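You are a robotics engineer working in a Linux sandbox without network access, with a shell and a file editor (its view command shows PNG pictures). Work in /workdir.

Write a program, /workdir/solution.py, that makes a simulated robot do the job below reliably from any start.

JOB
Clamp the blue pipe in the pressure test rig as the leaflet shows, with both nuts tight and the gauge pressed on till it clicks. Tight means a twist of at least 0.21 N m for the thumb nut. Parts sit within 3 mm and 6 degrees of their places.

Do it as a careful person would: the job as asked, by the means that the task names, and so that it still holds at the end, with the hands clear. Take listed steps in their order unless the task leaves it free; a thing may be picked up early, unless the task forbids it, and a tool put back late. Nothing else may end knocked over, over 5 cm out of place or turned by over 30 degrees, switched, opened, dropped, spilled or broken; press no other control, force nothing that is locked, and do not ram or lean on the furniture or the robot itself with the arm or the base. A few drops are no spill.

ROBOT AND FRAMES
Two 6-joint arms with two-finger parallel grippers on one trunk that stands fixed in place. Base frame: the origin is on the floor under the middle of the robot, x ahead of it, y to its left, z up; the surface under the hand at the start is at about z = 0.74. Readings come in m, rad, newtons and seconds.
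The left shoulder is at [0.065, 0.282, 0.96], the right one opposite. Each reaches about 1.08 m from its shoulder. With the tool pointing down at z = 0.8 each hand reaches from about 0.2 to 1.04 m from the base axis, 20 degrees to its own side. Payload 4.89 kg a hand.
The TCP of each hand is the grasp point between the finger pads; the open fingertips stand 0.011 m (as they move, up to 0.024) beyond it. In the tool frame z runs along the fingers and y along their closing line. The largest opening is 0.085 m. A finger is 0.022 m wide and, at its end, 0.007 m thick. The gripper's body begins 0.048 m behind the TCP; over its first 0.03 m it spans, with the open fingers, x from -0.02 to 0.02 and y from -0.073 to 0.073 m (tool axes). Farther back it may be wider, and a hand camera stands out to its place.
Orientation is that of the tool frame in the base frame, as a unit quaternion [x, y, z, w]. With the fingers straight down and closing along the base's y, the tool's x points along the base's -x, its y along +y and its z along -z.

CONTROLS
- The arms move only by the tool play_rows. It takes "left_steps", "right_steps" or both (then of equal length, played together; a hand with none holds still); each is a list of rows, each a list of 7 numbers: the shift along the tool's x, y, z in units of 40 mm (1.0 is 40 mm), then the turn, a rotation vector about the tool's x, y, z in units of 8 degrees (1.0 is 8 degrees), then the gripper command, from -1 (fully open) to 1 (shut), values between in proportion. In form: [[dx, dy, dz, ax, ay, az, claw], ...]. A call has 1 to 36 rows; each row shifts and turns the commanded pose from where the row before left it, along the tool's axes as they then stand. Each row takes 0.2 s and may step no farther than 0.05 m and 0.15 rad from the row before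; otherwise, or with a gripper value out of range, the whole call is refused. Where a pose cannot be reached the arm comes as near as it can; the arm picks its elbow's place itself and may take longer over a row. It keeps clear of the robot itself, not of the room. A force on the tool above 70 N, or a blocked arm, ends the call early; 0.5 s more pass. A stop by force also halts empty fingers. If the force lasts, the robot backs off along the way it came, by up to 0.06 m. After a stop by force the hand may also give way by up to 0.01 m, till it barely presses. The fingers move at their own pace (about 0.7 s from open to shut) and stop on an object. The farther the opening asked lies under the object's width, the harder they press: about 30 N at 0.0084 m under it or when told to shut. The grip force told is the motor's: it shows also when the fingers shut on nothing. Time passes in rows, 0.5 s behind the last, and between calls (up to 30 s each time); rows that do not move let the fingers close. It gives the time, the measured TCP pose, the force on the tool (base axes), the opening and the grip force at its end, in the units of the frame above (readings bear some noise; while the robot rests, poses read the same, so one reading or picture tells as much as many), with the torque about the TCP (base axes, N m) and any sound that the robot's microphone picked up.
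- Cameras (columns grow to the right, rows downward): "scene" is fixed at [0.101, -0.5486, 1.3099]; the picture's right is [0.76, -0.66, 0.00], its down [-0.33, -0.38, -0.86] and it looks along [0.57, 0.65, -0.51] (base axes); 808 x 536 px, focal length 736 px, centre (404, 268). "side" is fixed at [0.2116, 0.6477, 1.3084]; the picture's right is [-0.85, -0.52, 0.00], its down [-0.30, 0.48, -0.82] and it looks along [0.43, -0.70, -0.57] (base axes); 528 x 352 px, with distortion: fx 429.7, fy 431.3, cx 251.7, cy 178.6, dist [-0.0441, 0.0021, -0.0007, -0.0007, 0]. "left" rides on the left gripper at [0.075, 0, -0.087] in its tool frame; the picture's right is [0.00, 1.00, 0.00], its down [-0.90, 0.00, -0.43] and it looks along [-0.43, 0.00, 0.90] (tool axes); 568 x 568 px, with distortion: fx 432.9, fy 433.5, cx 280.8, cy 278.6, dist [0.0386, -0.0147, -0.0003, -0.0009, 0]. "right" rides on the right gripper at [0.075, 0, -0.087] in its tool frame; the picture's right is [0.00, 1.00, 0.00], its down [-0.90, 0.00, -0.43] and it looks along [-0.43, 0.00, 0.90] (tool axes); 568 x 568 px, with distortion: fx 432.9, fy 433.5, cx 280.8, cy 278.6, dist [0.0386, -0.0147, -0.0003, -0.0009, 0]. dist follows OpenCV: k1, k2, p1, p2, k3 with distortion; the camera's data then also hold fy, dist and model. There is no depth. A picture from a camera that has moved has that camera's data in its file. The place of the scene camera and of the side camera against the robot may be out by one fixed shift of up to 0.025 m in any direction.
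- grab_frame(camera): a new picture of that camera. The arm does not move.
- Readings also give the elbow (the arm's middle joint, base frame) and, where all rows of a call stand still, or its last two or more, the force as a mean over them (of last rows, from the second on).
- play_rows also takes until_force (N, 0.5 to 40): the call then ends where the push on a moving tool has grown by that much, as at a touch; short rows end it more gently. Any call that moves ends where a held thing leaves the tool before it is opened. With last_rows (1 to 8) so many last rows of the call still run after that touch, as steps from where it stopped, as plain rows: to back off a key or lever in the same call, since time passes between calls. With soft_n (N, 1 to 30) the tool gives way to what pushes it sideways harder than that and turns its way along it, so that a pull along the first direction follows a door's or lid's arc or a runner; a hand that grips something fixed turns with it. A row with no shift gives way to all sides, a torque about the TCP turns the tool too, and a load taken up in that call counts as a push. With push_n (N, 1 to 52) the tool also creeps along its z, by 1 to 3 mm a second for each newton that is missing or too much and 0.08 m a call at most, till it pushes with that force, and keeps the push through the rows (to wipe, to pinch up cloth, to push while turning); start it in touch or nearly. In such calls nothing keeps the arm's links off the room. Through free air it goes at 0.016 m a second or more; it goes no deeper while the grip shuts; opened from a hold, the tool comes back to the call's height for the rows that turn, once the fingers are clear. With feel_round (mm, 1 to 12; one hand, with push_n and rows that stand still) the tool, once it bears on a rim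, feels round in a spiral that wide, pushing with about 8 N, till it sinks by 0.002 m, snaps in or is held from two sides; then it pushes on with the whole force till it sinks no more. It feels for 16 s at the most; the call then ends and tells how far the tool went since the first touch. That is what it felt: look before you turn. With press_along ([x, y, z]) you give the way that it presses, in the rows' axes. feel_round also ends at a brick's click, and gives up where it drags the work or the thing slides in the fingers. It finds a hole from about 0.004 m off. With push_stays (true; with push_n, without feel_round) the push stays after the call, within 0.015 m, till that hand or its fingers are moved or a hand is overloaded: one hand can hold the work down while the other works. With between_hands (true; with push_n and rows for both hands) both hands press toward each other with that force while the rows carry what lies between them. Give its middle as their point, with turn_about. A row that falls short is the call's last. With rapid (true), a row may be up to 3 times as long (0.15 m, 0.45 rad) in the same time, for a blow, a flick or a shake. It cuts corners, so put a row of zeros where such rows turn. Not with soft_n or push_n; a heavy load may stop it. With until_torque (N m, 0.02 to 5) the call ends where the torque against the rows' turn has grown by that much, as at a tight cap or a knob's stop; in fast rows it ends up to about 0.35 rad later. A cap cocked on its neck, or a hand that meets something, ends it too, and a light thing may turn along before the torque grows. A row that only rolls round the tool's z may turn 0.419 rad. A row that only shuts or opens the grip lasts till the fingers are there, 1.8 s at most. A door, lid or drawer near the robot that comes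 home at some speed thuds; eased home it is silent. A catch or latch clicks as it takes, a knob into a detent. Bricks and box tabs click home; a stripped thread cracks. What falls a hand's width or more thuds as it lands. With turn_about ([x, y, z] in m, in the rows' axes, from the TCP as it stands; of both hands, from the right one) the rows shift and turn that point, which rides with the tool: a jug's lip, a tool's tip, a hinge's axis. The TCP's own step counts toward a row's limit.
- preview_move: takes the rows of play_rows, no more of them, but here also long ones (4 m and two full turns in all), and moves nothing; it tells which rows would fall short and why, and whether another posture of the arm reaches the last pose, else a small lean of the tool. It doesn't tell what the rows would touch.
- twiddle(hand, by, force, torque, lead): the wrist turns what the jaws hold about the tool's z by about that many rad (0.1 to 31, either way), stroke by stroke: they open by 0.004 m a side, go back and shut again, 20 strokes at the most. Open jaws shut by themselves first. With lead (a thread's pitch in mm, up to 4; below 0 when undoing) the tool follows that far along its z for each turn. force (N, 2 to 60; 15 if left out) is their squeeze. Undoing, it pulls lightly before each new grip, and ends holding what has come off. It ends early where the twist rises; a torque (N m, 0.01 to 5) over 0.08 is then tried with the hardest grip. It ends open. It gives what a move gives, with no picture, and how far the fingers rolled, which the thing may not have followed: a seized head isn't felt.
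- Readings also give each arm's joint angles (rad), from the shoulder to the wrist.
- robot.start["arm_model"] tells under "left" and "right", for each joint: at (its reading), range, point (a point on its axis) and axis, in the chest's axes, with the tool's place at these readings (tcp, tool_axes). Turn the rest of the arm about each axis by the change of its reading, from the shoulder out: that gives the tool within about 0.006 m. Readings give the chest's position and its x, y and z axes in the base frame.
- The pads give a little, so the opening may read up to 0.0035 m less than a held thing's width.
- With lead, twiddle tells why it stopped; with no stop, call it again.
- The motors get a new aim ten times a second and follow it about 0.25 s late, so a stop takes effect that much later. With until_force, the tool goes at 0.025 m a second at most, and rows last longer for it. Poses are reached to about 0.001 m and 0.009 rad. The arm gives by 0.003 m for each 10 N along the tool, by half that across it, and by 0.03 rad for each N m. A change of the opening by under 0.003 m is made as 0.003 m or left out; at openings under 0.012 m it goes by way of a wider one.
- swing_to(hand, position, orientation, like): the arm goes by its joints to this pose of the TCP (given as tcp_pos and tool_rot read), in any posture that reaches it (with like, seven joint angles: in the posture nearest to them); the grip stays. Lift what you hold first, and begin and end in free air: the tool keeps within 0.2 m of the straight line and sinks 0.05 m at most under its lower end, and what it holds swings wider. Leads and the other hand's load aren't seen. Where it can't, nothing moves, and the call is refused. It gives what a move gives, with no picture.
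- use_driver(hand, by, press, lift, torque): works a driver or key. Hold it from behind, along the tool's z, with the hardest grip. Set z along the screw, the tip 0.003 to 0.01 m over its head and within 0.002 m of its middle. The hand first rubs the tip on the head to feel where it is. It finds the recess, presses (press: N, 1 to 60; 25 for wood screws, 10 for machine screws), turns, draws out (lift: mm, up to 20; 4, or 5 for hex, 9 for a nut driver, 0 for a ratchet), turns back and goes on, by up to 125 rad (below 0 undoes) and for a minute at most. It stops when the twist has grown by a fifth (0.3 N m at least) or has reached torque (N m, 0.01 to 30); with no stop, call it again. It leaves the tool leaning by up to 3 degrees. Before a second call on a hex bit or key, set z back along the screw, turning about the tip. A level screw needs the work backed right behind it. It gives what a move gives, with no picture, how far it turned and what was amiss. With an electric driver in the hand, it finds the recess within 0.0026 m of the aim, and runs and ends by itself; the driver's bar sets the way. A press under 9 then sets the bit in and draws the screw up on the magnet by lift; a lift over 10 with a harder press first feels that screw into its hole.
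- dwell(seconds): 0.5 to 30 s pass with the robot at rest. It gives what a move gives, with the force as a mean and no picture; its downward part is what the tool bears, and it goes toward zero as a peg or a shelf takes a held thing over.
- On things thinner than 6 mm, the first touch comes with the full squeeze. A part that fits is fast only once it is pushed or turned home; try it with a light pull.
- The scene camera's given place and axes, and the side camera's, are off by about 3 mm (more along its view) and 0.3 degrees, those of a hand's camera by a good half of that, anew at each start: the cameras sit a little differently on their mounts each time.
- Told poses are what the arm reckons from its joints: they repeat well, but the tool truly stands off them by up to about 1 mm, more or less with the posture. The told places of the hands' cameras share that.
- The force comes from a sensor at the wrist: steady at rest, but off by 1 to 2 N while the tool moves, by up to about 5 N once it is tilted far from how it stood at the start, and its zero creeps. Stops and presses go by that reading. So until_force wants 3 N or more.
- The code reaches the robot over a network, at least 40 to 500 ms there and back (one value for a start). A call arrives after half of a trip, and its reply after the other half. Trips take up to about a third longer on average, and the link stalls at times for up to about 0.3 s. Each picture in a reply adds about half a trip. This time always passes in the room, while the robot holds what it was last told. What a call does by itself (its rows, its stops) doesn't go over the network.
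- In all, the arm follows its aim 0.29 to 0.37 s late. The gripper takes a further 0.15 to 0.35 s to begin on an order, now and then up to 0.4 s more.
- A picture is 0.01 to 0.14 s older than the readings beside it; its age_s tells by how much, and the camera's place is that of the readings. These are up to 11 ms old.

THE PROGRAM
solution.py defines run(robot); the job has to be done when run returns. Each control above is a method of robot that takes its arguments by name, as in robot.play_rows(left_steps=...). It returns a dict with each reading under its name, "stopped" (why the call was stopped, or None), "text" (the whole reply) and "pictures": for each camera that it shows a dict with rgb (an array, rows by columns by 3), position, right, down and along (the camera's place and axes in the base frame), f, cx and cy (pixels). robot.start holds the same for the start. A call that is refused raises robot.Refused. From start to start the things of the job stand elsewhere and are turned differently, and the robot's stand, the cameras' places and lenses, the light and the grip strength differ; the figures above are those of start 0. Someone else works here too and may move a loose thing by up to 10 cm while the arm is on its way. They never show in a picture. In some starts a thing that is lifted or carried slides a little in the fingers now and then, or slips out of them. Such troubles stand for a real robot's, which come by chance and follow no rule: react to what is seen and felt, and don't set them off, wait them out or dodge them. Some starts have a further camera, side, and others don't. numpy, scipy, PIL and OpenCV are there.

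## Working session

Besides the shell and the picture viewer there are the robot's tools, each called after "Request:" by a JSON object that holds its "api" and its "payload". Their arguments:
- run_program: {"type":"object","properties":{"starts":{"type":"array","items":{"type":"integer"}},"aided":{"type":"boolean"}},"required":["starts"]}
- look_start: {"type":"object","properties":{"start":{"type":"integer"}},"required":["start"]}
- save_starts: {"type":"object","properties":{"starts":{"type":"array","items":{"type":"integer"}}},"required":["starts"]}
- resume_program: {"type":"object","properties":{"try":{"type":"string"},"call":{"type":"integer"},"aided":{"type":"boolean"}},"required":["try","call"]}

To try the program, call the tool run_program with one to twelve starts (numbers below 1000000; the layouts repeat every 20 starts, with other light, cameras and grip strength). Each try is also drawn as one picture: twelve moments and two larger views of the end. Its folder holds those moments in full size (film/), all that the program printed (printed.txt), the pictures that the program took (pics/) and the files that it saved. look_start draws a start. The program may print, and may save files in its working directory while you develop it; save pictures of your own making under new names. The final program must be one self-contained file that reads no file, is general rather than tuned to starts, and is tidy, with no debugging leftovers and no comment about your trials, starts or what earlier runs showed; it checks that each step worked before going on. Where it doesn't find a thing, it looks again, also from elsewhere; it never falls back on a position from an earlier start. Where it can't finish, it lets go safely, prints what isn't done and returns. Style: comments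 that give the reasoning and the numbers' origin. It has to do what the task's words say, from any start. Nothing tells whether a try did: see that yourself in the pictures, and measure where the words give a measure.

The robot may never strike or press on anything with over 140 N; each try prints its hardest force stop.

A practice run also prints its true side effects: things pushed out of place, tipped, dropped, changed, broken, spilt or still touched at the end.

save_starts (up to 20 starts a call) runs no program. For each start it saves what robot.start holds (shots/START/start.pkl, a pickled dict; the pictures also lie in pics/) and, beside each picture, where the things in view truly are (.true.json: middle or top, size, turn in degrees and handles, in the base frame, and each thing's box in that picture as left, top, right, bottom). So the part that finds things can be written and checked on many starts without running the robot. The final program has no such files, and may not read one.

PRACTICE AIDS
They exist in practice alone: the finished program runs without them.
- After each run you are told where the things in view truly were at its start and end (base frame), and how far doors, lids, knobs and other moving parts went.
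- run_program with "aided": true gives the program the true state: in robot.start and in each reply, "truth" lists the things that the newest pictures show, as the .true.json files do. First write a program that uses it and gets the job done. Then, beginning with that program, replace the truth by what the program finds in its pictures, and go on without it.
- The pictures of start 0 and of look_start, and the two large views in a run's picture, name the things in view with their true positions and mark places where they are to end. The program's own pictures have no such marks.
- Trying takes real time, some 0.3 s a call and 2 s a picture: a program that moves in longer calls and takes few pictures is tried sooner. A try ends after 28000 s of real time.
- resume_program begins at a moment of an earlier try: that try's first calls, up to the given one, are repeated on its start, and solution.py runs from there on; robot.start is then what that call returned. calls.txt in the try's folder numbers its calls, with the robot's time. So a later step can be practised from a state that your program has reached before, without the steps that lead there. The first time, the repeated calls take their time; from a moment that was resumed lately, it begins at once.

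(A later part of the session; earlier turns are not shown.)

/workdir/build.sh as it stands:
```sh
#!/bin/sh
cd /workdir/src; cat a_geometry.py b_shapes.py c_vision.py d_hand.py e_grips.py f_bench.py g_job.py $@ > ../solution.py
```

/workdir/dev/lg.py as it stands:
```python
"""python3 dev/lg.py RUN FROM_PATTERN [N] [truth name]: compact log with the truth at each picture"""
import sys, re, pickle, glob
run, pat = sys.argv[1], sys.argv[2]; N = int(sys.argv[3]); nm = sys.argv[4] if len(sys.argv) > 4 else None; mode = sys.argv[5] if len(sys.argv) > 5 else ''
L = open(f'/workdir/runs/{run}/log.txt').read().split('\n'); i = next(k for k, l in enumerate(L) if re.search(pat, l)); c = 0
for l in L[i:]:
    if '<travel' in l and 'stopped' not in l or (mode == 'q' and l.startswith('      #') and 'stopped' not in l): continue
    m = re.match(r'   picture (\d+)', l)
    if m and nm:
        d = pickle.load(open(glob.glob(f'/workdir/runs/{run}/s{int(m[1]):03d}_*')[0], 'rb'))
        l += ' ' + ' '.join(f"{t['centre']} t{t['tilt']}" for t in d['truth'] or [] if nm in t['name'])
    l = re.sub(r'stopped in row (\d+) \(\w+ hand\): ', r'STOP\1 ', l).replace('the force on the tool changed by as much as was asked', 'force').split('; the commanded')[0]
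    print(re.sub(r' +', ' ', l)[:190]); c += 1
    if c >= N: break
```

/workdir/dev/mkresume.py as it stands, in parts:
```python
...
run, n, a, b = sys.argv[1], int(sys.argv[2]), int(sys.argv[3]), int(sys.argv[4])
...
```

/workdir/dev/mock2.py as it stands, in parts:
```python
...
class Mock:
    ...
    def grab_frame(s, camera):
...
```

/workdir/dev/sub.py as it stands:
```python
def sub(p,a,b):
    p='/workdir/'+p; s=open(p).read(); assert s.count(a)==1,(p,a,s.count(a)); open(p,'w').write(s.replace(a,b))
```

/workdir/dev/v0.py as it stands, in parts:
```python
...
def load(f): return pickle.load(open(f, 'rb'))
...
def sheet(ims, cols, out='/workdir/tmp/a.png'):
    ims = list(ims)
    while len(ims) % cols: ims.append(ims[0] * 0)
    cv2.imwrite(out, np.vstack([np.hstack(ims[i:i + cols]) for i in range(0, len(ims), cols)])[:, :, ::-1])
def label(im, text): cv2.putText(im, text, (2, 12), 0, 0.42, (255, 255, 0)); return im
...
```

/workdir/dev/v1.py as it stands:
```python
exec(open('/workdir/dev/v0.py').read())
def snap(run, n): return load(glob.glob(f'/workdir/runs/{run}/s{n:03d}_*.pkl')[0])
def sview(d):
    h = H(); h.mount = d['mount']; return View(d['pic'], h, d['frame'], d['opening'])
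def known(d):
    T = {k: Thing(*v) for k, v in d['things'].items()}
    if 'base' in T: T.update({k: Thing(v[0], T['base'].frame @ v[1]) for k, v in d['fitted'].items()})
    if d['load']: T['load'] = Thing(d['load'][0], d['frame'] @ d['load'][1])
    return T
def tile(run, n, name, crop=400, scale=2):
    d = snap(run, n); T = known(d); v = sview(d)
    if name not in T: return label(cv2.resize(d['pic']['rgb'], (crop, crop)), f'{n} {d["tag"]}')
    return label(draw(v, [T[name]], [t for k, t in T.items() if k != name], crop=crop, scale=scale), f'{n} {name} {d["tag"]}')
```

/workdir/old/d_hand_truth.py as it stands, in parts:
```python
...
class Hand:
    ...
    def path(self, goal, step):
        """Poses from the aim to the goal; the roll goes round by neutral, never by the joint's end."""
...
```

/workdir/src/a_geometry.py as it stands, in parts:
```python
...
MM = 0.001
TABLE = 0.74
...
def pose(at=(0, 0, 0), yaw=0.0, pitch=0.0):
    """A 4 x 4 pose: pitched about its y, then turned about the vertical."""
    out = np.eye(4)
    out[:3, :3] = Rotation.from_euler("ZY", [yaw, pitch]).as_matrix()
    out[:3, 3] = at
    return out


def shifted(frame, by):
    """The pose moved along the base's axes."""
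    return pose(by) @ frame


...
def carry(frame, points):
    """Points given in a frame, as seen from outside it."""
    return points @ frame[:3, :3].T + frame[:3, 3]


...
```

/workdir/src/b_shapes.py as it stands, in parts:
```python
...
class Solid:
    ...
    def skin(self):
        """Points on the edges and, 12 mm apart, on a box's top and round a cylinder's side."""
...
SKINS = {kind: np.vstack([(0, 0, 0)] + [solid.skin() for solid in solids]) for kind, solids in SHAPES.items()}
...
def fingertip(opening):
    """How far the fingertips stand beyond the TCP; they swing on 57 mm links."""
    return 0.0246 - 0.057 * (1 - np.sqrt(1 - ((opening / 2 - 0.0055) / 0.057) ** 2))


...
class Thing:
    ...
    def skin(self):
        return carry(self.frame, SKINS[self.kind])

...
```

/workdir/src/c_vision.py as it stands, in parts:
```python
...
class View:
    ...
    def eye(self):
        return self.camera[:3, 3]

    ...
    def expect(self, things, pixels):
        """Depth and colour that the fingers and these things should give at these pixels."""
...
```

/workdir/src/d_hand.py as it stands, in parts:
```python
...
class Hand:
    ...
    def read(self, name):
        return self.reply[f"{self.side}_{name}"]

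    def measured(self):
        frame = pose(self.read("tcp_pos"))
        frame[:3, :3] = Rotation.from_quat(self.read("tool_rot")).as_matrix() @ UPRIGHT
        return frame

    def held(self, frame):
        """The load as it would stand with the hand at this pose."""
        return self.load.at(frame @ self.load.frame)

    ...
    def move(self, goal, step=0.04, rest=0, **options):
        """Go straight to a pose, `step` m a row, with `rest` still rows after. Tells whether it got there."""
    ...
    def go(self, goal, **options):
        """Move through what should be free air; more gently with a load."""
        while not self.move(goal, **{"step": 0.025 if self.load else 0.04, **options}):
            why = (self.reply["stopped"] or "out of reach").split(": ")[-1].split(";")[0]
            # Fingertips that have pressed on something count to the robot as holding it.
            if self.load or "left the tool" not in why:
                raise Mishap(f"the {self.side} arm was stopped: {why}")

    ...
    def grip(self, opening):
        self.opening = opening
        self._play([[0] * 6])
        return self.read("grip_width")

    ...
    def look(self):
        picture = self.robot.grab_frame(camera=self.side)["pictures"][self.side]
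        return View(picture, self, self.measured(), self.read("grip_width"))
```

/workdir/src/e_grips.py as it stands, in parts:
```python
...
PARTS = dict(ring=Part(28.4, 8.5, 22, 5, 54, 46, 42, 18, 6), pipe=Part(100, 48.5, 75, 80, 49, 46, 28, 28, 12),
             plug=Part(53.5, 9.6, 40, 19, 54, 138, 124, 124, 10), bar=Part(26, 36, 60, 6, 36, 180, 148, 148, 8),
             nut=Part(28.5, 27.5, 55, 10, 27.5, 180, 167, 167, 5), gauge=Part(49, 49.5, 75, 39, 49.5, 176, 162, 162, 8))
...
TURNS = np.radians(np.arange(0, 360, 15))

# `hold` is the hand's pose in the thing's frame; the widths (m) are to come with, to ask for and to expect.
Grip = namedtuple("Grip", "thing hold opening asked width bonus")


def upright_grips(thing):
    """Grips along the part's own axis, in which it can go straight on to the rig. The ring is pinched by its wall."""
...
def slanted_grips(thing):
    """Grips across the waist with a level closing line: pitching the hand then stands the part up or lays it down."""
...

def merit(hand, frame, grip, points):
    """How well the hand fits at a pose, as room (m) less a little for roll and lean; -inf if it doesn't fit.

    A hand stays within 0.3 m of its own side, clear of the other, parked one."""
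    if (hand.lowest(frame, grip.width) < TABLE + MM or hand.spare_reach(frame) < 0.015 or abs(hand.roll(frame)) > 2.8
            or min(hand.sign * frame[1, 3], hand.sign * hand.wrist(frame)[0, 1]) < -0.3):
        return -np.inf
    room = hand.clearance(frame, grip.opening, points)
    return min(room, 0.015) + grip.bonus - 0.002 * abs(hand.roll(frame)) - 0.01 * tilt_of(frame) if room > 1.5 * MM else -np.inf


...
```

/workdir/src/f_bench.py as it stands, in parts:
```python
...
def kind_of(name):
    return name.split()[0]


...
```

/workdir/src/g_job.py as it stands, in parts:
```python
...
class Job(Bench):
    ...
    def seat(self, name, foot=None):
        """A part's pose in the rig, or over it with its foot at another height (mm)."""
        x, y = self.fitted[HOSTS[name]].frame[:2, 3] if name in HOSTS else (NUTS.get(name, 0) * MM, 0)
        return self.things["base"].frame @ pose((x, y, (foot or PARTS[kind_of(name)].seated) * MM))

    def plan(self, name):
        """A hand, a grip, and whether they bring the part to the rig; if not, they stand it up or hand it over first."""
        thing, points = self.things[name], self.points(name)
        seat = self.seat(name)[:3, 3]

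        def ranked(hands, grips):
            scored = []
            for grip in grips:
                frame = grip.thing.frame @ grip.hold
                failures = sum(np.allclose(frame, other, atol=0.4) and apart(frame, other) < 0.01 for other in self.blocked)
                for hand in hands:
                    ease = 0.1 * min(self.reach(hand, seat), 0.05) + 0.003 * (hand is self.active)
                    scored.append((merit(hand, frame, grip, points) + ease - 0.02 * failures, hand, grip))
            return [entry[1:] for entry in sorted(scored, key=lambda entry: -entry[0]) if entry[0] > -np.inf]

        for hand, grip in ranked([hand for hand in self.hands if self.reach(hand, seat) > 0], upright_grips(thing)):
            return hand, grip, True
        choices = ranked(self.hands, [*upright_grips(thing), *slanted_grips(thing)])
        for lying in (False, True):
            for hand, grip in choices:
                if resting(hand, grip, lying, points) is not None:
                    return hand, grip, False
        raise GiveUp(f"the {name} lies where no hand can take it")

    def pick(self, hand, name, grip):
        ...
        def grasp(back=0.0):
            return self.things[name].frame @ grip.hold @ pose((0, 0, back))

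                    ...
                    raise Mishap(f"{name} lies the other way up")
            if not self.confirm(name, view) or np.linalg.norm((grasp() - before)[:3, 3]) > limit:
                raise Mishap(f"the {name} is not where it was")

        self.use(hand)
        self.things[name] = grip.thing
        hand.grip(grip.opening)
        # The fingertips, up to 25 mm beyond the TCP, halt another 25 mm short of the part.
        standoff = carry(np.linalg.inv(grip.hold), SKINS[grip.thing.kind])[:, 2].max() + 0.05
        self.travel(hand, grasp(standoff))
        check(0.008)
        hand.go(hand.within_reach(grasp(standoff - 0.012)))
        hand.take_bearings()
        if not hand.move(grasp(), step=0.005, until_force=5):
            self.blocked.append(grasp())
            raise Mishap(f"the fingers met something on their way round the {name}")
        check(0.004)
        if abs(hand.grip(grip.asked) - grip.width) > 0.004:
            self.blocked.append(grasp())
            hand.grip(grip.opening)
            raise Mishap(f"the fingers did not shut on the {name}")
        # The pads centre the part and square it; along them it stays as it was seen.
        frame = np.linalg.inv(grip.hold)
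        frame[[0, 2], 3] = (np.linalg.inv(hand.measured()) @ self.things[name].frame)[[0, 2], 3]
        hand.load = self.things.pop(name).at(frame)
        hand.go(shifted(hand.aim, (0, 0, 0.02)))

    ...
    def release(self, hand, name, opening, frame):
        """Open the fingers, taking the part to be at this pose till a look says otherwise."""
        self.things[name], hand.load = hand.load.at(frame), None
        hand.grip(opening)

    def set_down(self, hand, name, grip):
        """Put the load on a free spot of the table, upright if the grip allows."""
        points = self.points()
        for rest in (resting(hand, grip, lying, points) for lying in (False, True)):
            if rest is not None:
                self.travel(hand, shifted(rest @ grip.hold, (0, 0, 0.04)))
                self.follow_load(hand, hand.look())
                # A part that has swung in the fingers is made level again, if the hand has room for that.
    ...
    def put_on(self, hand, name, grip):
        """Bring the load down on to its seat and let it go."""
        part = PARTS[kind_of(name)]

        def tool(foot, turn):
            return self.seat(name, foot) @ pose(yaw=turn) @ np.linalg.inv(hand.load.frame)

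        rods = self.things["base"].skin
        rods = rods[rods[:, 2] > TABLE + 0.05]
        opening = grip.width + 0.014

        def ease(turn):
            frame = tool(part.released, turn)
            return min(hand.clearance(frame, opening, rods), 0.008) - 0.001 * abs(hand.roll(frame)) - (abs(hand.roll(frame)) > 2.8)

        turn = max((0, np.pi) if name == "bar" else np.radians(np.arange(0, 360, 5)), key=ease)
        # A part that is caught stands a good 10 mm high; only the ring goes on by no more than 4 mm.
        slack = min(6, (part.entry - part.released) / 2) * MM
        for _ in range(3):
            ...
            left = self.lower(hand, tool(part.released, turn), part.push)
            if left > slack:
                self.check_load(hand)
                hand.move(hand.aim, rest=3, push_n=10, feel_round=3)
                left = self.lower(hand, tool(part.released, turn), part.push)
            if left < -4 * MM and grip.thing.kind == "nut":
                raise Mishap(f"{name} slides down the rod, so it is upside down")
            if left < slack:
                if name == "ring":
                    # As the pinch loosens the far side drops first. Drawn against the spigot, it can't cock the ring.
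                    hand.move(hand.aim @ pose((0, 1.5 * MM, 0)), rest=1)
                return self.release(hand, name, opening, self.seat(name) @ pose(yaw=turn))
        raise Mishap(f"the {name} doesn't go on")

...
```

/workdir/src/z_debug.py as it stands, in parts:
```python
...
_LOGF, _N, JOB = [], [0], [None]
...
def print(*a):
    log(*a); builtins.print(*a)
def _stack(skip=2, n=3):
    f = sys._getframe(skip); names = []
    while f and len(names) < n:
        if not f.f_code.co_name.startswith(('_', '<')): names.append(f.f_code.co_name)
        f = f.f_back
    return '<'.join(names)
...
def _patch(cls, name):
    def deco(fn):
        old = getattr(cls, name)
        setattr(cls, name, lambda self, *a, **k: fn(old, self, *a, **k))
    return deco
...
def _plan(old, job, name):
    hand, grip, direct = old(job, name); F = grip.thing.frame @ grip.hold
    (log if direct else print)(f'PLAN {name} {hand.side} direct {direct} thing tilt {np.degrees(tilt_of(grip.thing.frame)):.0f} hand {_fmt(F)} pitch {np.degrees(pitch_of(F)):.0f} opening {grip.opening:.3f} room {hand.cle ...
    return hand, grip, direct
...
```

```bash
cd /workdir; python3 dev/lg.py 028_start53 'LOWER ring' 34 ring q | cut -c1-130; echo; python3 dev/lg.py 028_start56 'PLAN ring' 100 ring q | cut -c1-150 | tail -32
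```

```text
 LOWER ring left -0.8
 picture 17 look_down-use [0.45, -0.55, 1.055] t0
 picture 18 look_down-use [0.45, -0.55, 1.055] t0
 picture 19 look_down-use [0.45, -0.55, 1.055] t0
 picture 20 look_down-locate [0.45, -0.55, 1.055] t0
 CONFIRM ring False q 0.00 [0.6387 0.1492 0.758 ] yaw 10 tilt 0.0 [0. 0. 0.]
 picture 21 look_down-locate [0.45, -0.55, 1.055] t0
 CONFIRM ring False q 0.00 [0.6387 0.1492 0.758 ] yaw 10 tilt 0.0 [0. 0. 0.]
 picture 22 look_down-locate [0.577, -0.373, 0.745] t0
 CONFIRM ring False q 0.00 [0.6387 0.1492 0.758 ] yaw 10 tilt 0.0 [0. 0. 0.]
 FIND ring q 0.02 [0.9197 0.4566 0.74 ] yaw 44 tilt 0.0 0s 1
 CAUGHT ring q 0.00 [0.6373 0.1499 0.7893] yaw 10 tilt 3.9
 picture 23 look_down-locate [0.577, -0.373, 0.745] t0
 FIND ring q 0.03 [0.484 0.1351 0.74 ] yaw 175 tilt 0.0 0s 1
 picture 24 look_down-locate [0.577, -0.373, 0.745] t0
 FIND ring q 0.44 [1.0741 0.1086 0.759 ] yaw 63 tilt 47.9 0s 3
 picture 25 look_down-locate [0.577, -0.373, 0.745] t0
 picture 26 look_down-locate [0.577, -0.373, 0.745] t0
 picture 27 look_down-locate [0.577, -0.373, 0.745] t0
 FIND ring q 0.71 [1.0579 0.3625 0.7626] yaw -67 tilt 57.0 3s 11
 CAUGHT ring q 0.00 [0.6387 0.1492 0.758 ] yaw 10 tilt 0.0
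 picture 28 look_down-locate [0.577, -0.373, 0.745] t0
 picture 29 look_down-locate [0.577, -0.373, 0.745] t0
 picture 30 look_down-locate [0.577, -0.373, 0.745] t0
 FIND ring q 0.39 [0.9925 0.0054 0.7645] yaw -168 tilt 66.9 3s 12
 CAUGHT ring q 0.00 [0.6387 0.1492 0.758 ] yaw 10 tilt 0.0
 picture 31 look_down-locate [0.577, -0.373, 0.745] t0
 picture 32 look_down-locate [0.577, -0.373, 0.745] t0
 picture 33 look_down-locate [0.577, -0.373, 0.745] t0
 FIND ring q 0.36 [0.6981 0.1383 0.74 ] yaw -146 tilt 0.0 1s 4
 CAUGHT ring q 0.00 [0.6387 0.1492 0.758 ] yaw 10 tilt 0.0
 picture 34 look_down-locate [0.577, -0.373, 0.745] t0
 picture 35 look_down-locate [0.577, -0.373, 0.745] t0
 picture 36 look_down-locate [0.577, -0.373, 0.745] t0

 picture 23 look_down-locate [0.553, 0.18, 0.745] t0
 CONFIRM ring True q 0.80 [0.5534 0.1813 0.74 ] yaw -1 tilt 0.0 [-1.9 4.1 0. ]
 picture 24 look_down-locate [0.553, 0.18, 0.745] t0
 CONFIRM ring True q 0.83 [0.553 0.181 0.74 ] yaw -2 tilt 0.0 [-0.4 -0.3 0. ]
PLAN ring right direct True thing tilt 0 hand [0.5382 0.197 0.7684] yaw 43 tilt 0.0 pitch -0 opening 0.022 room 0.070 bonus 0.016
 picture 25 check-pick [0.553, 0.18, 0.745] t0
 CONFIRM ring True q 0.84 [0.5529 0.1806 0.74 ] yaw 44 tilt 0.0 [-0. -0.4 0. ]
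 picture 26 check-pick [0.553, 0.18, 0.745] t0
 CONFIRM ring True q 0.85 [0.5526 0.1803 0.74 ] yaw 42 tilt 0.0 [-0.3 -0.2 0. ]
 picture 27 check_load-put_on [0.643, -0.024, 0.95] t0
 HELD ring q 0.86 was 0.79 [-0.2 0. -0.8] 0.0
 SIGHT ring q 0.88 [-0.2 0.2 0. ] [ 0.6378 -0.0516 0.758 ] yaw -105 tilt 0.0
 picture 28 check_load-put_on [0.645, -0.042, 0.78] t45
 HELD ring q 0.16 was 0.14 [-1. -0.1 1.8] 0.0
 #81 128.2 r grip<unload<handle [ 0.616 -0.0472 0.8364] yaw 79 tilt 0.0 F [-0.1, 0.6, 0.2] Tz 0.0 w 0.0 21.5 STOP1 the held thing left the tool
The ring fell out of the fingers.
Trying again: the ring has slipped.
 picture 29 look_down-locate [0.645, -0.042, 0.78] t45
 CONFIRM base True q 0.80 [ 0.6381 -0.0514 0.74 ] yaw -106 tilt 0.0 [0.3 0.2 0. ]
 picture 30 look_down-locate [0.645, -0.042, 0.78] t45
 CONFIRM base True q 0.84 [ 0.6381 -0.0521 0.74 ] yaw -106 tilt 0.0 [ 0. -0.7 0. ]
 picture 31 look_down-locate [0.645, -0.042, 0.78] t45
 CONFIRM ring False q 0.19 [ 0.6378 -0.0516 0.758 ] yaw -105 tilt 0.0 [0. 0. 0.]
 picture 32 look_down-locate [0.645, -0.042, 0.78] t45
 CONFIRM ring False q 0.13 [ 0.6378 -0.0516 0.758 ] yaw -105 tilt 0.0 [0. 0. 0.]
 picture 33 look_down-locate [0.645, -0.042, 0.78] t45
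 CONFIRM ring False q 0.16 [ 0.6378 -0.0516 0.758 ] yaw -105 tilt 0.0 [0. 0. 0.]
 FIND ring q 0.64 [ 0.6434 -0.0445 0.7776] yaw -50 tilt 44.6 2s 9
 CAUGHT ring q 0.11 [ 0.6383 -0.0487 0.7727] yaw -105 tilt 7.5
Stopped: the ring lies where no hand can take it. Not done: fit the ring, fit the pipe, fit the plug, fit the bar, fit the nut 1, fit the nut 2, tight
turns cpu 18
```

```bash
cd /workdir; python3 dev/lg.py 028_start53 'picture 1[34] ' 24 ring | cut -c1-140; python3 dev/lg.py 028_start56 'picture 27 ' 8 ring | cut -c1-150;  python3 - <<'E'
exec(open('/workdir/dev/v1.py').read())
d=snap('028_start56',31); T=known(d)
sheet([tile('028_start53',16,'load',330,1), tile('028_start56',28,'load',330,1), tile('028_start56',31,'ring',330,2)],3)
E
```

```text
 picture 13 check-pick [0.498, 0.026, 0.745] t0
 CONFIRM ring True q 0.96 [0.4969 0.0253 0.74 ] yaw 35 tilt 0.0 [0.2 0.4 0. ]
 #31 50.1 r move<go<pick [0.4845 0.0426 0.7873] yaw 35 tilt 0.0 F [0.0, 0.0, 0.2] Tz 0.0 w 0.0224 0.0
 #32 51.7 r move<pick<handle [0.4838 0.0431 0.7687] yaw 35 tilt 0.0 F [-0.2, 0.5, 0.0] Tz 0.02 w 0.0224 0.1
 picture 14 check-pick [0.498, 0.026, 0.745] t0
 CONFIRM ring True q 0.89 [0.4971 0.0252 0.74 ] yaw 34 tilt 0.0 [ 0.2 -0. 0. ]
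 #34 53.5 r grip<pick<handle [0.4838 0.0431 0.7687] yaw 35 tilt 0.0 F [-0.5, 0.1, 0.2] Tz 0.02 w 0.0088 32.9
 #35 54.5 r move<go<pick [0.4836 0.0432 0.7887] yaw 35 tilt 0.0 F [-0.2, -0.3, -0.5] Tz -0.01 w 0.0088 32.6
 picture 15 check_load-put_on [0.669, 0.154, 0.95] t0
 HELD ring q 0.85 was 0.37 [-0.5 -0.8 0. ] 0.0
 SIGHT ring q 0.91 [-0.4 0.4 0. ] [0.6387 0.1492 0.758 ] yaw -175 tilt 0.0
 #39 60.9 r move<go<put_on [0.6333 0.1704 0.9734] yaw 10 tilt 0.2 F [0.4, 0.3, -0.3] Tz -0.01 w 0.0088 33.0
 #40 67.3 r move<go<put_on [0.6341 0.1706 0.8367] yaw 10 tilt 0.2 F [0.0, 0.1, 0.3] Tz 0.02 w 0.0088 33.0
 picture 16 check_load-put_on [0.639, 0.149, 0.813] t0
 HELD ring q 0.79 was 0.62 [ 0.1 -0.7 -1.1] 0.0
 #42 68.5 r move<go<settle [0.6343 0.1707 0.8236] yaw 10 tilt 0.2 F [0.0, 0.0, 0.1] Tz -0.02 w 0.0088 32.5
 #43 69.5 r move<go<settle [0.6342 0.1709 0.8216] yaw 10 tilt 0.2 F [0.4, -0.1, 0.1] Tz -0.03 w 0.0088 32.7
 #44 70.5 r move<go<settle [0.6341 0.1708 0.8195] yaw 10 tilt 0.2 F [0.3, 0.1, 0.4] Tz 0.0 w 0.0088 32.5
 #45 71.9 r force<lower<put_on [0.6342 0.1708 0.8197] yaw 10 tilt 0.2 F [0.3, -0.1, -0.1] Tz -0.01 w 0.0088 32.7
 #46 74.3 r move<lower<put_on [0.6347 0.1712 0.8099] yaw 10 tilt 0.3 F [0.4, 0.0, 1.0] Tz 0.01 w 0.0088 32.8 STOP8 force
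 LOWER ring left -0.8
 #47 75.5 r move<put_on<handle [0.6343 0.1717 0.81 ] yaw 10 tilt 0.0 F [1.8, -2.0, 0.2] Tz 0.0 w 0.0088 32.7
 #48 76.9 r grip<release<put_on [0.6342 0.1728 0.8109] yaw 10 tilt 0.3 F [1.8, 1.7, 1.5] Tz 0.04 w 0.0227 0.0
 picture 17 look_down-use [0.45, -0.55, 1.055] t0
 picture 27 check_load-put_on [0.643, -0.024, 0.95] t0
 HELD ring q 0.86 was 0.79 [-0.2 0. -0.8] 0.0
 SIGHT ring q 0.88 [-0.2 0.2 0. ] [ 0.6378 -0.0516 0.758 ] yaw -105 tilt 0.0
 #78 120.2 r move<go<put_on [ 0.616 -0.0475 0.9731] yaw 79 tilt 0.0 F [0.0, 0.7, 0.1] Tz 0.01 w 0.0087 28.3
 #79 126.5 r move<go<put_on [ 0.6161 -0.0472 0.8363] yaw 79 tilt 0.0 F [0.0, 0.7, 0.2] Tz 0.0 w 0.0 21.5
 picture 28 check_load-put_on [0.645, -0.042, 0.78] t45
 HELD ring q 0.16 was 0.14 [-1. -0.1 1.8] 0.0
 #81 128.2 r grip<unload<handle [ 0.616 -0.0472 0.8364] yaw 79 tilt 0.0 F [-0.1, 0.6, 0.2] Tz 0.0 w 0.0 21.5 STOP1 the held thing left the tool
```

View /workdir/tmp/a.png

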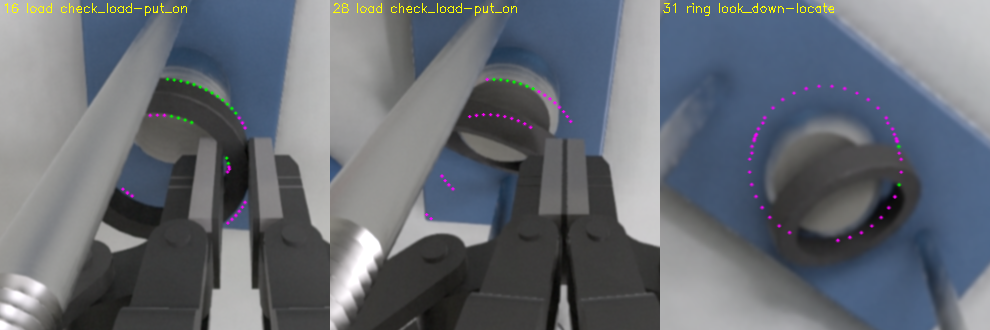

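```bash
cd /workdir; python3 - <<'E'
import sys; sys.path.insert(0,'dev')
from sub import sub
sub('src/g_job.py','''                if name == "ring":
                    # As the pinch loosens the far side drops first. Drawn against the spigot, it can't cock the ring.
                    hand.move(hand.aim @ pose((0, 1.5 * MM, 0)), rest=1)
''','')
E
cat > src/z_exp.py <<'E'

def tr(job, hand, tag):
    hand.look(); r = hand.robot.grab_frame(camera=hand.side)
    for t in r['truth']:
        if 'ring' in t['name']: print(tag, (np.linalg.inv(hand.measured()) @ np.r_[t['centre'], 1])[:3].round(4) * 1000, 'tilt', t['tilt'], hand.read('grip_width'), hand.read('force'))
def run(robot):
    job = Job(robot); hand = job.hands[1]; at = hand.aim.copy()
    tr(job, hand, 'released')
    hand.move(shifted(at, (0, 0, 0.03)), step=0.015); tr(job, hand, 'up')
    hand.grip(0); tr(job, hand, 'shut')
    hand.move(at @ pose((0, -0.0015, 0)), step=0.003, until_force=6); tr(job, hand, 'down')
    hand.grip(0.0225); tr(job, hand, 'open')
    hand.move(shifted(hand.aim, (0, 0, 0.03)), step=0.015); tr(job, hand, 'up')
E
python3 dev/mkresume.py 028_start53 16 1 1 z_exp.py
```

```text
['base', 'leaflet', 'bar', 'pipe', 'gauge', 'holder', 'plug', 'nut 1', 'nut 2'] [] right {'left': 0, 'right': 3}
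```

Request:
{"api": "resume_program", "payload": {"try": "028_start53", "call": 48, "aided": true}}

```text
start 53: the program ran to its end; ended at 88 s after 17 calls; force stops 0; side effects: rig seal is still touched; rig seal does not stay where it was left; picture: runs/029_start53/film.png
truly, at the start (base frame, m): pipe test base middle [0.64, 0.149, 0.83], turned 5.0 degrees; seal ring middle [0.498, 0.026, 0.745], turned -53.0 degrees; water pipe middle [0.477, 0.147, 0.795], turned 35.0 degrees; end plug middle [0.412, 0.246, 0.766], turned 76.0 degrees; clamp bar middle [0.445, -0.285, 0.746], turned -136.0 degrees; thumb nut middle [0.578, -0.061, 0.747], turned -46.0 degrees; thumb nut middle [0.736, -0.311, 0.747], turned 93.0 degrees; pressure gauge middle [0.724, -0.088, 0.765], turned -112.0 degrees; gauge holder middle [0.66, -0.31, 0.751], turned -90.0 degrees; pellet jar middle [0.95, 0.4, 0.787], turned -89.0 degrees
truly, at the end (base frame, m): pipe test base middle [0.64, 0.149, 0.83], turned 5.0 degrees; seal ring middle [0.64, 0.142, 0.816], turned -80.0 degrees; water pipe middle [0.477, 0.147, 0.795], turned 35.0 degrees; end plug middle [0.412, 0.246, 0.766], turned 76.0 degrees; clamp bar middle [0.445, -0.285, 0.746], turned -136.0 degrees; thumb nut middle [0.578, -0.061, 0.747], turned -46.0 degrees; thumb nut middle [0.736, -0.311, 0.747], turned 93.0 degrees; pressure gauge middle [0.724, -0.088, 0.765], turned -112.0 degrees; leaflet middle [0.898, -0.078, 0.873], turned -94.0 degrees; pellet jar middle [0.95, 0.4, 0.787], turned -89.0 degrees
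released [  1.2 -26.4 -24.7] tilt 6 0.0227 [1.8, 1.7, 1.5]
up [  0.2 -30.1 -23.6] tilt 1 0.0224 [0.1, 0.1, -0.4]
shut [  0.4 -23.  -23.7] tilt 1 0.0088 [0.2, 0.0, -0.3]
down [  0.4 -22.7 -23.5] tilt 1 0.0088 [0.7, 0.4, 1.6]
open [  0.8 -25.  -24.6] tilt 8 0.0227 [1.9, 1.7, 1.8]
up [  0.8 -29.5 -24.1] tilt 1 0.0227 [0.2, 0.3, -0.4]
```

```bash
cd /workdir; python3 - <<'E'
exec(open('/workdir/dev/v1.py').read())
import os; R=sorted(os.listdir('runs'))[-1]
sheet([label(cv2.resize(snap(R,n)['pic']['rgb'][100:480,60:440],(300,300)),str(n)) for n in (0,1,2)],3)
E
```

```text
(no output)
```

View /workdir/tmp/a.png

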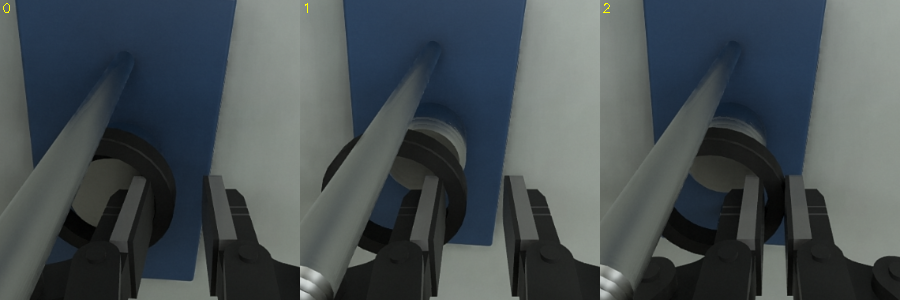

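```bash
cd /workdir; python3 - <<'E'
s=open('src/z_exp.py').read()
s=s[:s.index("    tr(job, hand, 'released')")]+'''    for w in (0.0225, 0.03, 0.04, 0.05):
        hand.grip(w); tr(job, hand, 'open')
    hand.move(shifted(hand.aim, (0, 0, 0.03)), step=0.015); tr(job, hand, 'up')
'''
open('src/z_exp.py','w').write(s)
E
python3 dev/mkresume.py 028_start53 16 1 1 z_exp.py
```

```text
['base', 'leaflet', 'bar', 'pipe', 'gauge', 'holder', 'plug', 'nut 1', 'nut 2'] [] right {'left': 0, 'right': 3}
```

Request:
{"api": "resume_program", "payload": {"try": "028_start53", "call": 46, "aided": true}}

```text
start 53: the program ran to its end; ended at 83 s after 15 calls; force stops 0; side effects: none; picture: runs/030_start53/film.png
truly, at the start (base frame, m): pipe test base middle [0.64, 0.149, 0.83], turned 5.0 degrees; seal ring middle [0.498, 0.026, 0.745], turned -53.0 degrees; water pipe middle [0.477, 0.147, 0.795], turned 35.0 degrees; end plug middle [0.412, 0.246, 0.766], turned 76.0 degrees; clamp bar middle [0.445, -0.285, 0.746], turned -136.0 degrees; thumb nut middle [0.578, -0.061, 0.747], turned -46.0 degrees; thumb nut middle [0.736, -0.311, 0.747], turned 93.0 degrees; pressure gauge middle [0.724, -0.088, 0.765], turned -112.0 degrees; gauge holder middle [0.66, -0.31, 0.751], turned -90.0 degrees; pellet jar middle [0.95, 0.4, 0.787], turned -89.0 degrees
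truly, at the end (base frame, m): pipe test base middle [0.64, 0.149, 0.83], turned 5.0 degrees; seal ring middle [0.64, 0.147, 0.782], turned -72.0 degrees; water pipe middle [0.477, 0.147, 0.795], turned 35.0 degrees; end plug middle [0.412, 0.246, 0.766], turned 76.0 degrees; clamp bar middle [0.445, -0.285, 0.746], turned -136.0 degrees; thumb nut middle [0.578, -0.061, 0.747], turned -46.0 degrees; thumb nut middle [0.736, -0.311, 0.747], turned 93.0 degrees; pressure gauge middle [0.724, -0.088, 0.765], turned -112.0 degrees; leaflet middle [0.898, -0.078, 0.873], turned -94.0 degrees; pellet jar middle [0.95, 0.4, 0.787], turned -89.0 degrees
open [  1.  -25.2 -24.8] tilt 7 0.0227 [2.0, 2.2, 1.6]
open [  1.7 -24.3 -27.6] tilt 21 0.0301 [0.0, 0.5, -0.6]
open [  1.7 -24.4 -27.6] tilt 21 0.0399 [0.0, 0.1, -0.3]
open [  1.7 -24.4 -27.6] tilt 21 0.0497 [-0.2, 0.0, -0.1]
up [  1.9 -24.7 -57.8] tilt 21 0.05 [0.1, -0.4, -0.4]
```

```bash
cd /workdir; python3 - <<'E'
s=open('src/z_exp.py').read()
s=s[:s.index("    for w in (0.0225")]+'''    for w in (0.009, 0.008, 0.007, 0.005, 0):
        hand.grip(0.0225); hand.grip(w); print('ASK', w, hand.read('grip_width'), hand.read('finger_force'))
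        hand.move(shifted(at, (0, 0, 0.005)), step=0.005); tr(job, hand, ' lifted')
        hand.move(at, step=0.005); hand.grip(0.0225); tr(job, hand, ' open')
'''
open('src/z_exp.py','w').write(s)
E
python3 dev/mkresume.py 028_start53 14 1 1 z_exp.py
```

```text
['base', 'leaflet', 'bar', 'pipe', 'gauge', 'holder', 'ring', 'plug', 'nut 1', 'nut 2'] [] right {'left': 0, 'right': 3}
```

Request:
{"api": "resume_program", "payload": {"try": "028_start53", "call": 33, "aided": true}}

```text
start 53: the program ran to its end; ended at 87 s after 45 calls; force stops 0; side effects: none; picture: runs/031_start53/film.png
truly, at the start (base frame, m): pipe test base middle [0.64, 0.149, 0.83], turned 5.0 degrees; seal ring middle [0.498, 0.026, 0.745], turned -53.0 degrees; water pipe middle [0.477, 0.147, 0.795], turned 35.0 degrees; end plug middle [0.412, 0.246, 0.766], turned 76.0 degrees; clamp bar middle [0.445, -0.285, 0.746], turned -136.0 degrees; thumb nut middle [0.578, -0.061, 0.747], turned -46.0 degrees; thumb nut middle [0.736, -0.311, 0.747], turned 93.0 degrees; pressure gauge middle [0.724, -0.088, 0.765], turned -112.0 degrees; gauge holder middle [0.66, -0.31, 0.751], turned -90.0 degrees; pellet jar middle [0.95, 0.4, 0.787], turned -89.0 degrees
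truly, at the end (base frame, m): pipe test base middle [0.64, 0.149, 0.83], turned 5.0 degrees; seal ring middle [0.498, 0.026, 0.745], turned -52.0 degrees; water pipe middle [0.477, 0.147, 0.795], turned 35.0 degrees; end plug middle [0.412, 0.246, 0.766], turned 76.0 degrees; clamp bar middle [0.445, -0.285, 0.746], turned -136.0 degrees; thumb nut middle [0.578, -0.061, 0.747], turned -46.0 degrees; thumb nut middle [0.736, -0.311, 0.747], turned 93.0 degrees; pressure gauge middle [0.724, -0.088, 0.765], turned -112.0 degrees; gauge holder middle [0.66, -0.31, 0.751], turned -90.0 degrees; leaflet middle [0.898, -0.078, 0.873], turned -94.0 degrees
ASK 0.009 0.0091 0.5
 lifted [  0.5 -22.7 -23.5] tilt 0 0.0091 [-0.2, 0.2, -0.5]
 open [  0.5 -22.7 -23.7] tilt 0 0.022 [-0.3, 0.4, 0.3]
ASK 0.008 0.0091 2.4
 lifted [  0.5 -22.6 -23.4] tilt 0 0.0091 [0.0, 0.4, -0.2]
 open [  0.4 -22.5 -23.6] tilt 0 0.0227 [0.3, -0.2, 0.3]
ASK 0.007 0.0088 20.1
 lifted [  0.5 -22.5 -23.4] tilt 0 0.0088 [-0.2, 0.0, -0.6]
 open [  0.7 -22.6 -23.6] tilt 0 0.022 [0.1, 0.3, 0.2]
ASK 0.005 0.0088 13.2
 lifted [  0.5 -22.3 -23.5] tilt 0 0.0088 [0.1, 0.0, -0.1]
 open [  1.6 -23.  -23.5] tilt 0 0.0224 [-0.2, 0.2, -0.1]
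ASK 0 0.0091 32.9
 lifted [  0.6 -22.5 -23.5] tilt 1 0.0091 [0.3, 0.1, -0.6]
 open [  1.  -22.  -23.4] tilt 0 0.0227 [0.3, 0.1, -0.1]
```

```bash
cd /workdir; python3 - <<'E'
import sys; sys.path.insert(0,'dev')
from sub import sub
sub('src/e_grips.py','''# `hold` is the hand's pose in the thing's frame; the widths (m) are to come with, to ask for and to expect.
Grip = namedtuple("Grip", "thing hold opening asked width bonus")
''','''# `hold` is the hand's pose in the thing's frame, once the pads have swung the thing by `skew`.
# The widths (m) are to come with, to ask for and to expect.
Grip = namedtuple("Grip", "thing hold opening asked width bonus skew", defaults=[np.eye(4)])
''')
sub('src/e_grips.py','''def merit(''','''def wall_grips(ring):
    """Pinches of the highest stretch of wall, for a ring that hangs on the rig. The pads swing it level and square."""
    part, wall = PARTS["ring"], np.array([0, 21.8, 5]) * MM
    spots = [carry(ring.frame @ pose(yaw=turn), wall) for turn in TURNS]
    for spot, swivel, side, pitch in product(spots, np.radians([0, -15, 15, -30, 30]), (1, -1), np.radians([0, -20, 20, -35, 35])):
        lower = max(other[2] for other in spots) - spot[2]
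        if lower < 4 * MM:
            x, y, _ = side * (spot - ring.middle)
            squared = pose(spot, np.arctan2(-x, y) + swivel) @ pose(-wall * (1, side, 1))
            hold = pose(wall * (1, side, 1), 0, pitch) @ pose((0, 0, fingertip(0) - 2 * MM))
            yield Grip(ring, hold, part.opening * MM, 0, 0.01, -lower - 0.01 * abs(swivel), np.linalg.inv(ring.frame) @ squared)


def merit(''')
sub('src/g_job.py','frame = grip.thing.frame @ grip.hold','frame = grip.thing.frame @ grip.skew @ grip.hold')
sub('src/g_job.py','''        choices = ranked(self.hands, [*upright_grips(thing), *slanted_grips(thing)])
''','''        choices = ranked(self.hands, [*upright_grips(thing), *slanted_grips(thing)])
        if name == "ring" and thing.skin[:, 2].max() > TABLE + 0.025:
            choices = ranked(self.hands, wall_grips(thing)) + choices
''')
sub('src/g_job.py','return self.things[name].frame @ grip.hold @ pose((0, 0, back))','return self.things[name].frame @ grip.skew @ grip.hold @ pose((0, 0, back))')
sub('src/g_job.py','carry(np.linalg.inv(grip.hold), SKINS[grip.thing.kind])[:, 2].max() + 0.05','carry(np.linalg.inv(grasp()), grip.thing.skin)[:, 2].max() + 0.05')
sub('src/g_job.py','@ self.things[name].frame)[[0, 2], 3]','@ self.things[name].frame @ grip.skew)[[0, 2], 3]')
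sub('src/g_job.py','''        opening = grip.width + 0.014
''','''        # Rubber can cling to the inner finger; that has to go in far enough for the spigot to strip it off.
        opening = 0.04 if name == "ring" else grip.width + 0.014
''')
sub('src/g_job.py','''                return self.release(hand, name, opening, self.seat(name) @ pose(yaw=turn))
''','''                load = hand.load
                self.release(hand, name, opening, self.seat(name) @ pose(yaw=turn))
                if name != "ring":
                    return
                hand.go(shifted(hand.aim, (0, 0, 0.03)), step=0.01)
                if hand.grip(0) < 0.004:
                    return
                del self.things[name]  # it has come up with the finger
                hand.load = load
''')
sub('src/z_debug.py','F = grip.thing.frame @ grip.hold','F = grip.thing.frame @ grip.skew @ grip.hold')
E
cat > src/z_drop.py <<'E'

import os
_D = dict(rng=None, done=set(), at=None, n=0)
@_patch(Job, 'put_on')
def _put(old, job, hand, name, grip):
    if _D['rng'] is None: _D['rng'] = np.random.default_rng(int(job.things['base'].frame[0, 3] * 1e8) % 100000)
    _D['at'], _D['n'] = (None if name in _D['done'] or not name.startswith(KINDS) else int(_D['rng'].integers(0, 3))), 0
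    _D['done'].add(name); _D['name'] = name; _D['grip'] = grip
    try: old(job, hand, name, grip)
    finally: _D['at'] = None
@_patch(Hand, 'go')
def _go(old, hand, goal, **k):
    if _D['at'] is not None and _stack(2, 2).startswith('put_on'):
        rng = _D['rng']; at = _D['at']
        if _D['n'] == min(at, 1) or (at and PARTS[kind_of(_D['name'])].entry >= 170):
            _D['at'] = None; share = rng.uniform(0, 1)
            mid = shifted(hand.aim, share * (goal - hand.aim)[:3, 3]); old(hand, mid, **k)
            foot = (np.linalg.inv(JOB[0].things['base'].frame) @ hand.held(hand.aim).frame)[:3, 3] / MM
            w = hand.opening; hand.grip(_D['grip'].width + 0.008); hand.grip(w)
            r = hand.robot.grab_frame(camera=hand.side); B = np.linalg.inv(JOB[0].things['base'].frame)
            t = [((B @ np.r_[t['centre'], 1])[:3].round(3) * 1000, t['tilt']) for t in r['truth'] if hand.load.kind in t['name'] and 'base' not in t['name'] and 'holder' not in t['name']]
            print(f"DROP {_D['name']} from {foot.round(0)} ->", *[f'{a.round(0)} t{b}' for a, b in t][:2])
        _D['n'] += 1
    return old(hand, goal, **k)
E
cat > src/z_ringonly.py <<'E'

KINDS = ('ring', 'pipe', 'plug')
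_steps = Job.steps
Job.steps = lambda job: list(_steps(job))[:4]
E
python3 dev/mkresume.py 028_start56 31 1 1
```

```text
['base', 'leaflet', 'bar', 'pipe', 'gauge', 'holder', 'plug', 'nut 1', 'nut 2', 'ring'] [] right {'left': 0, 'right': 3}
```

Request:
{"api": "resume_program", "payload": {"try": "028_start56", "call": 83, "aided": true}}

```text
start 56: the program ran to its end; ended at 225 s after 60 calls; force stops 0; side effects: none; picture: runs/032_start56/film.png
truly, at the start (base frame, m): pipe test base middle [0.638, -0.052, 0.83], turned -105.0 degrees; seal ring middle [0.571, 0.12, 0.745], turned -144.0 degrees; water pipe middle [0.762, -0.013, 0.795], turned -142.0 degrees; end plug middle [0.672, 0.107, 0.766], turned 106.0 degrees; clamp bar middle [0.738, -0.234, 0.746], turned 84.0 degrees; thumb nut middle [0.41, -0.121, 0.747], turned 115.0 degrees; thumb nut middle [0.515, 0.019, 0.747], turned -18.0 degrees; pressure gauge middle [0.601, -0.35, 0.765], turned 50.0 degrees; gauge holder middle [0.71, -0.36, 0.751], turned -90.0 degrees
truly, at the end (base frame, m): pipe test base middle [0.638, -0.052, 0.83], turned -105.0 degrees; seal ring middle [0.638, -0.052, 0.763], turned 45.0 degrees; water pipe middle [0.762, -0.013, 0.795], turned -142.0 degrees; end plug middle [0.672, 0.107, 0.766], turned 106.0 degrees; clamp bar middle [0.738, -0.234, 0.746], turned 84.0 degrees; thumb nut middle [0.41, -0.121, 0.747], turned 115.0 degrees; thumb nut middle [0.515, 0.019, 0.747], turned -18.0 degrees; pressure gauge middle [0.601, -0.35, 0.765], turned 50.0 degrees
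  CAUGHT ring q 0.11 [ 0.6383 -0.0484  0.7727] yaw -105 tilt 8.2
PLAN ring right direct False thing tilt 44 hand [ 0.6307 -0.049   0.8176] yaw -63 tilt 0.0 pitch 0 opening 0.022 room 0.004 bonus -0.001
  SLID ring [-0.1 -0.5 -2. ] -0.0
The pipe is clamped, both nuts are tight and the gauge has clicked on.
turns cpu 7
```

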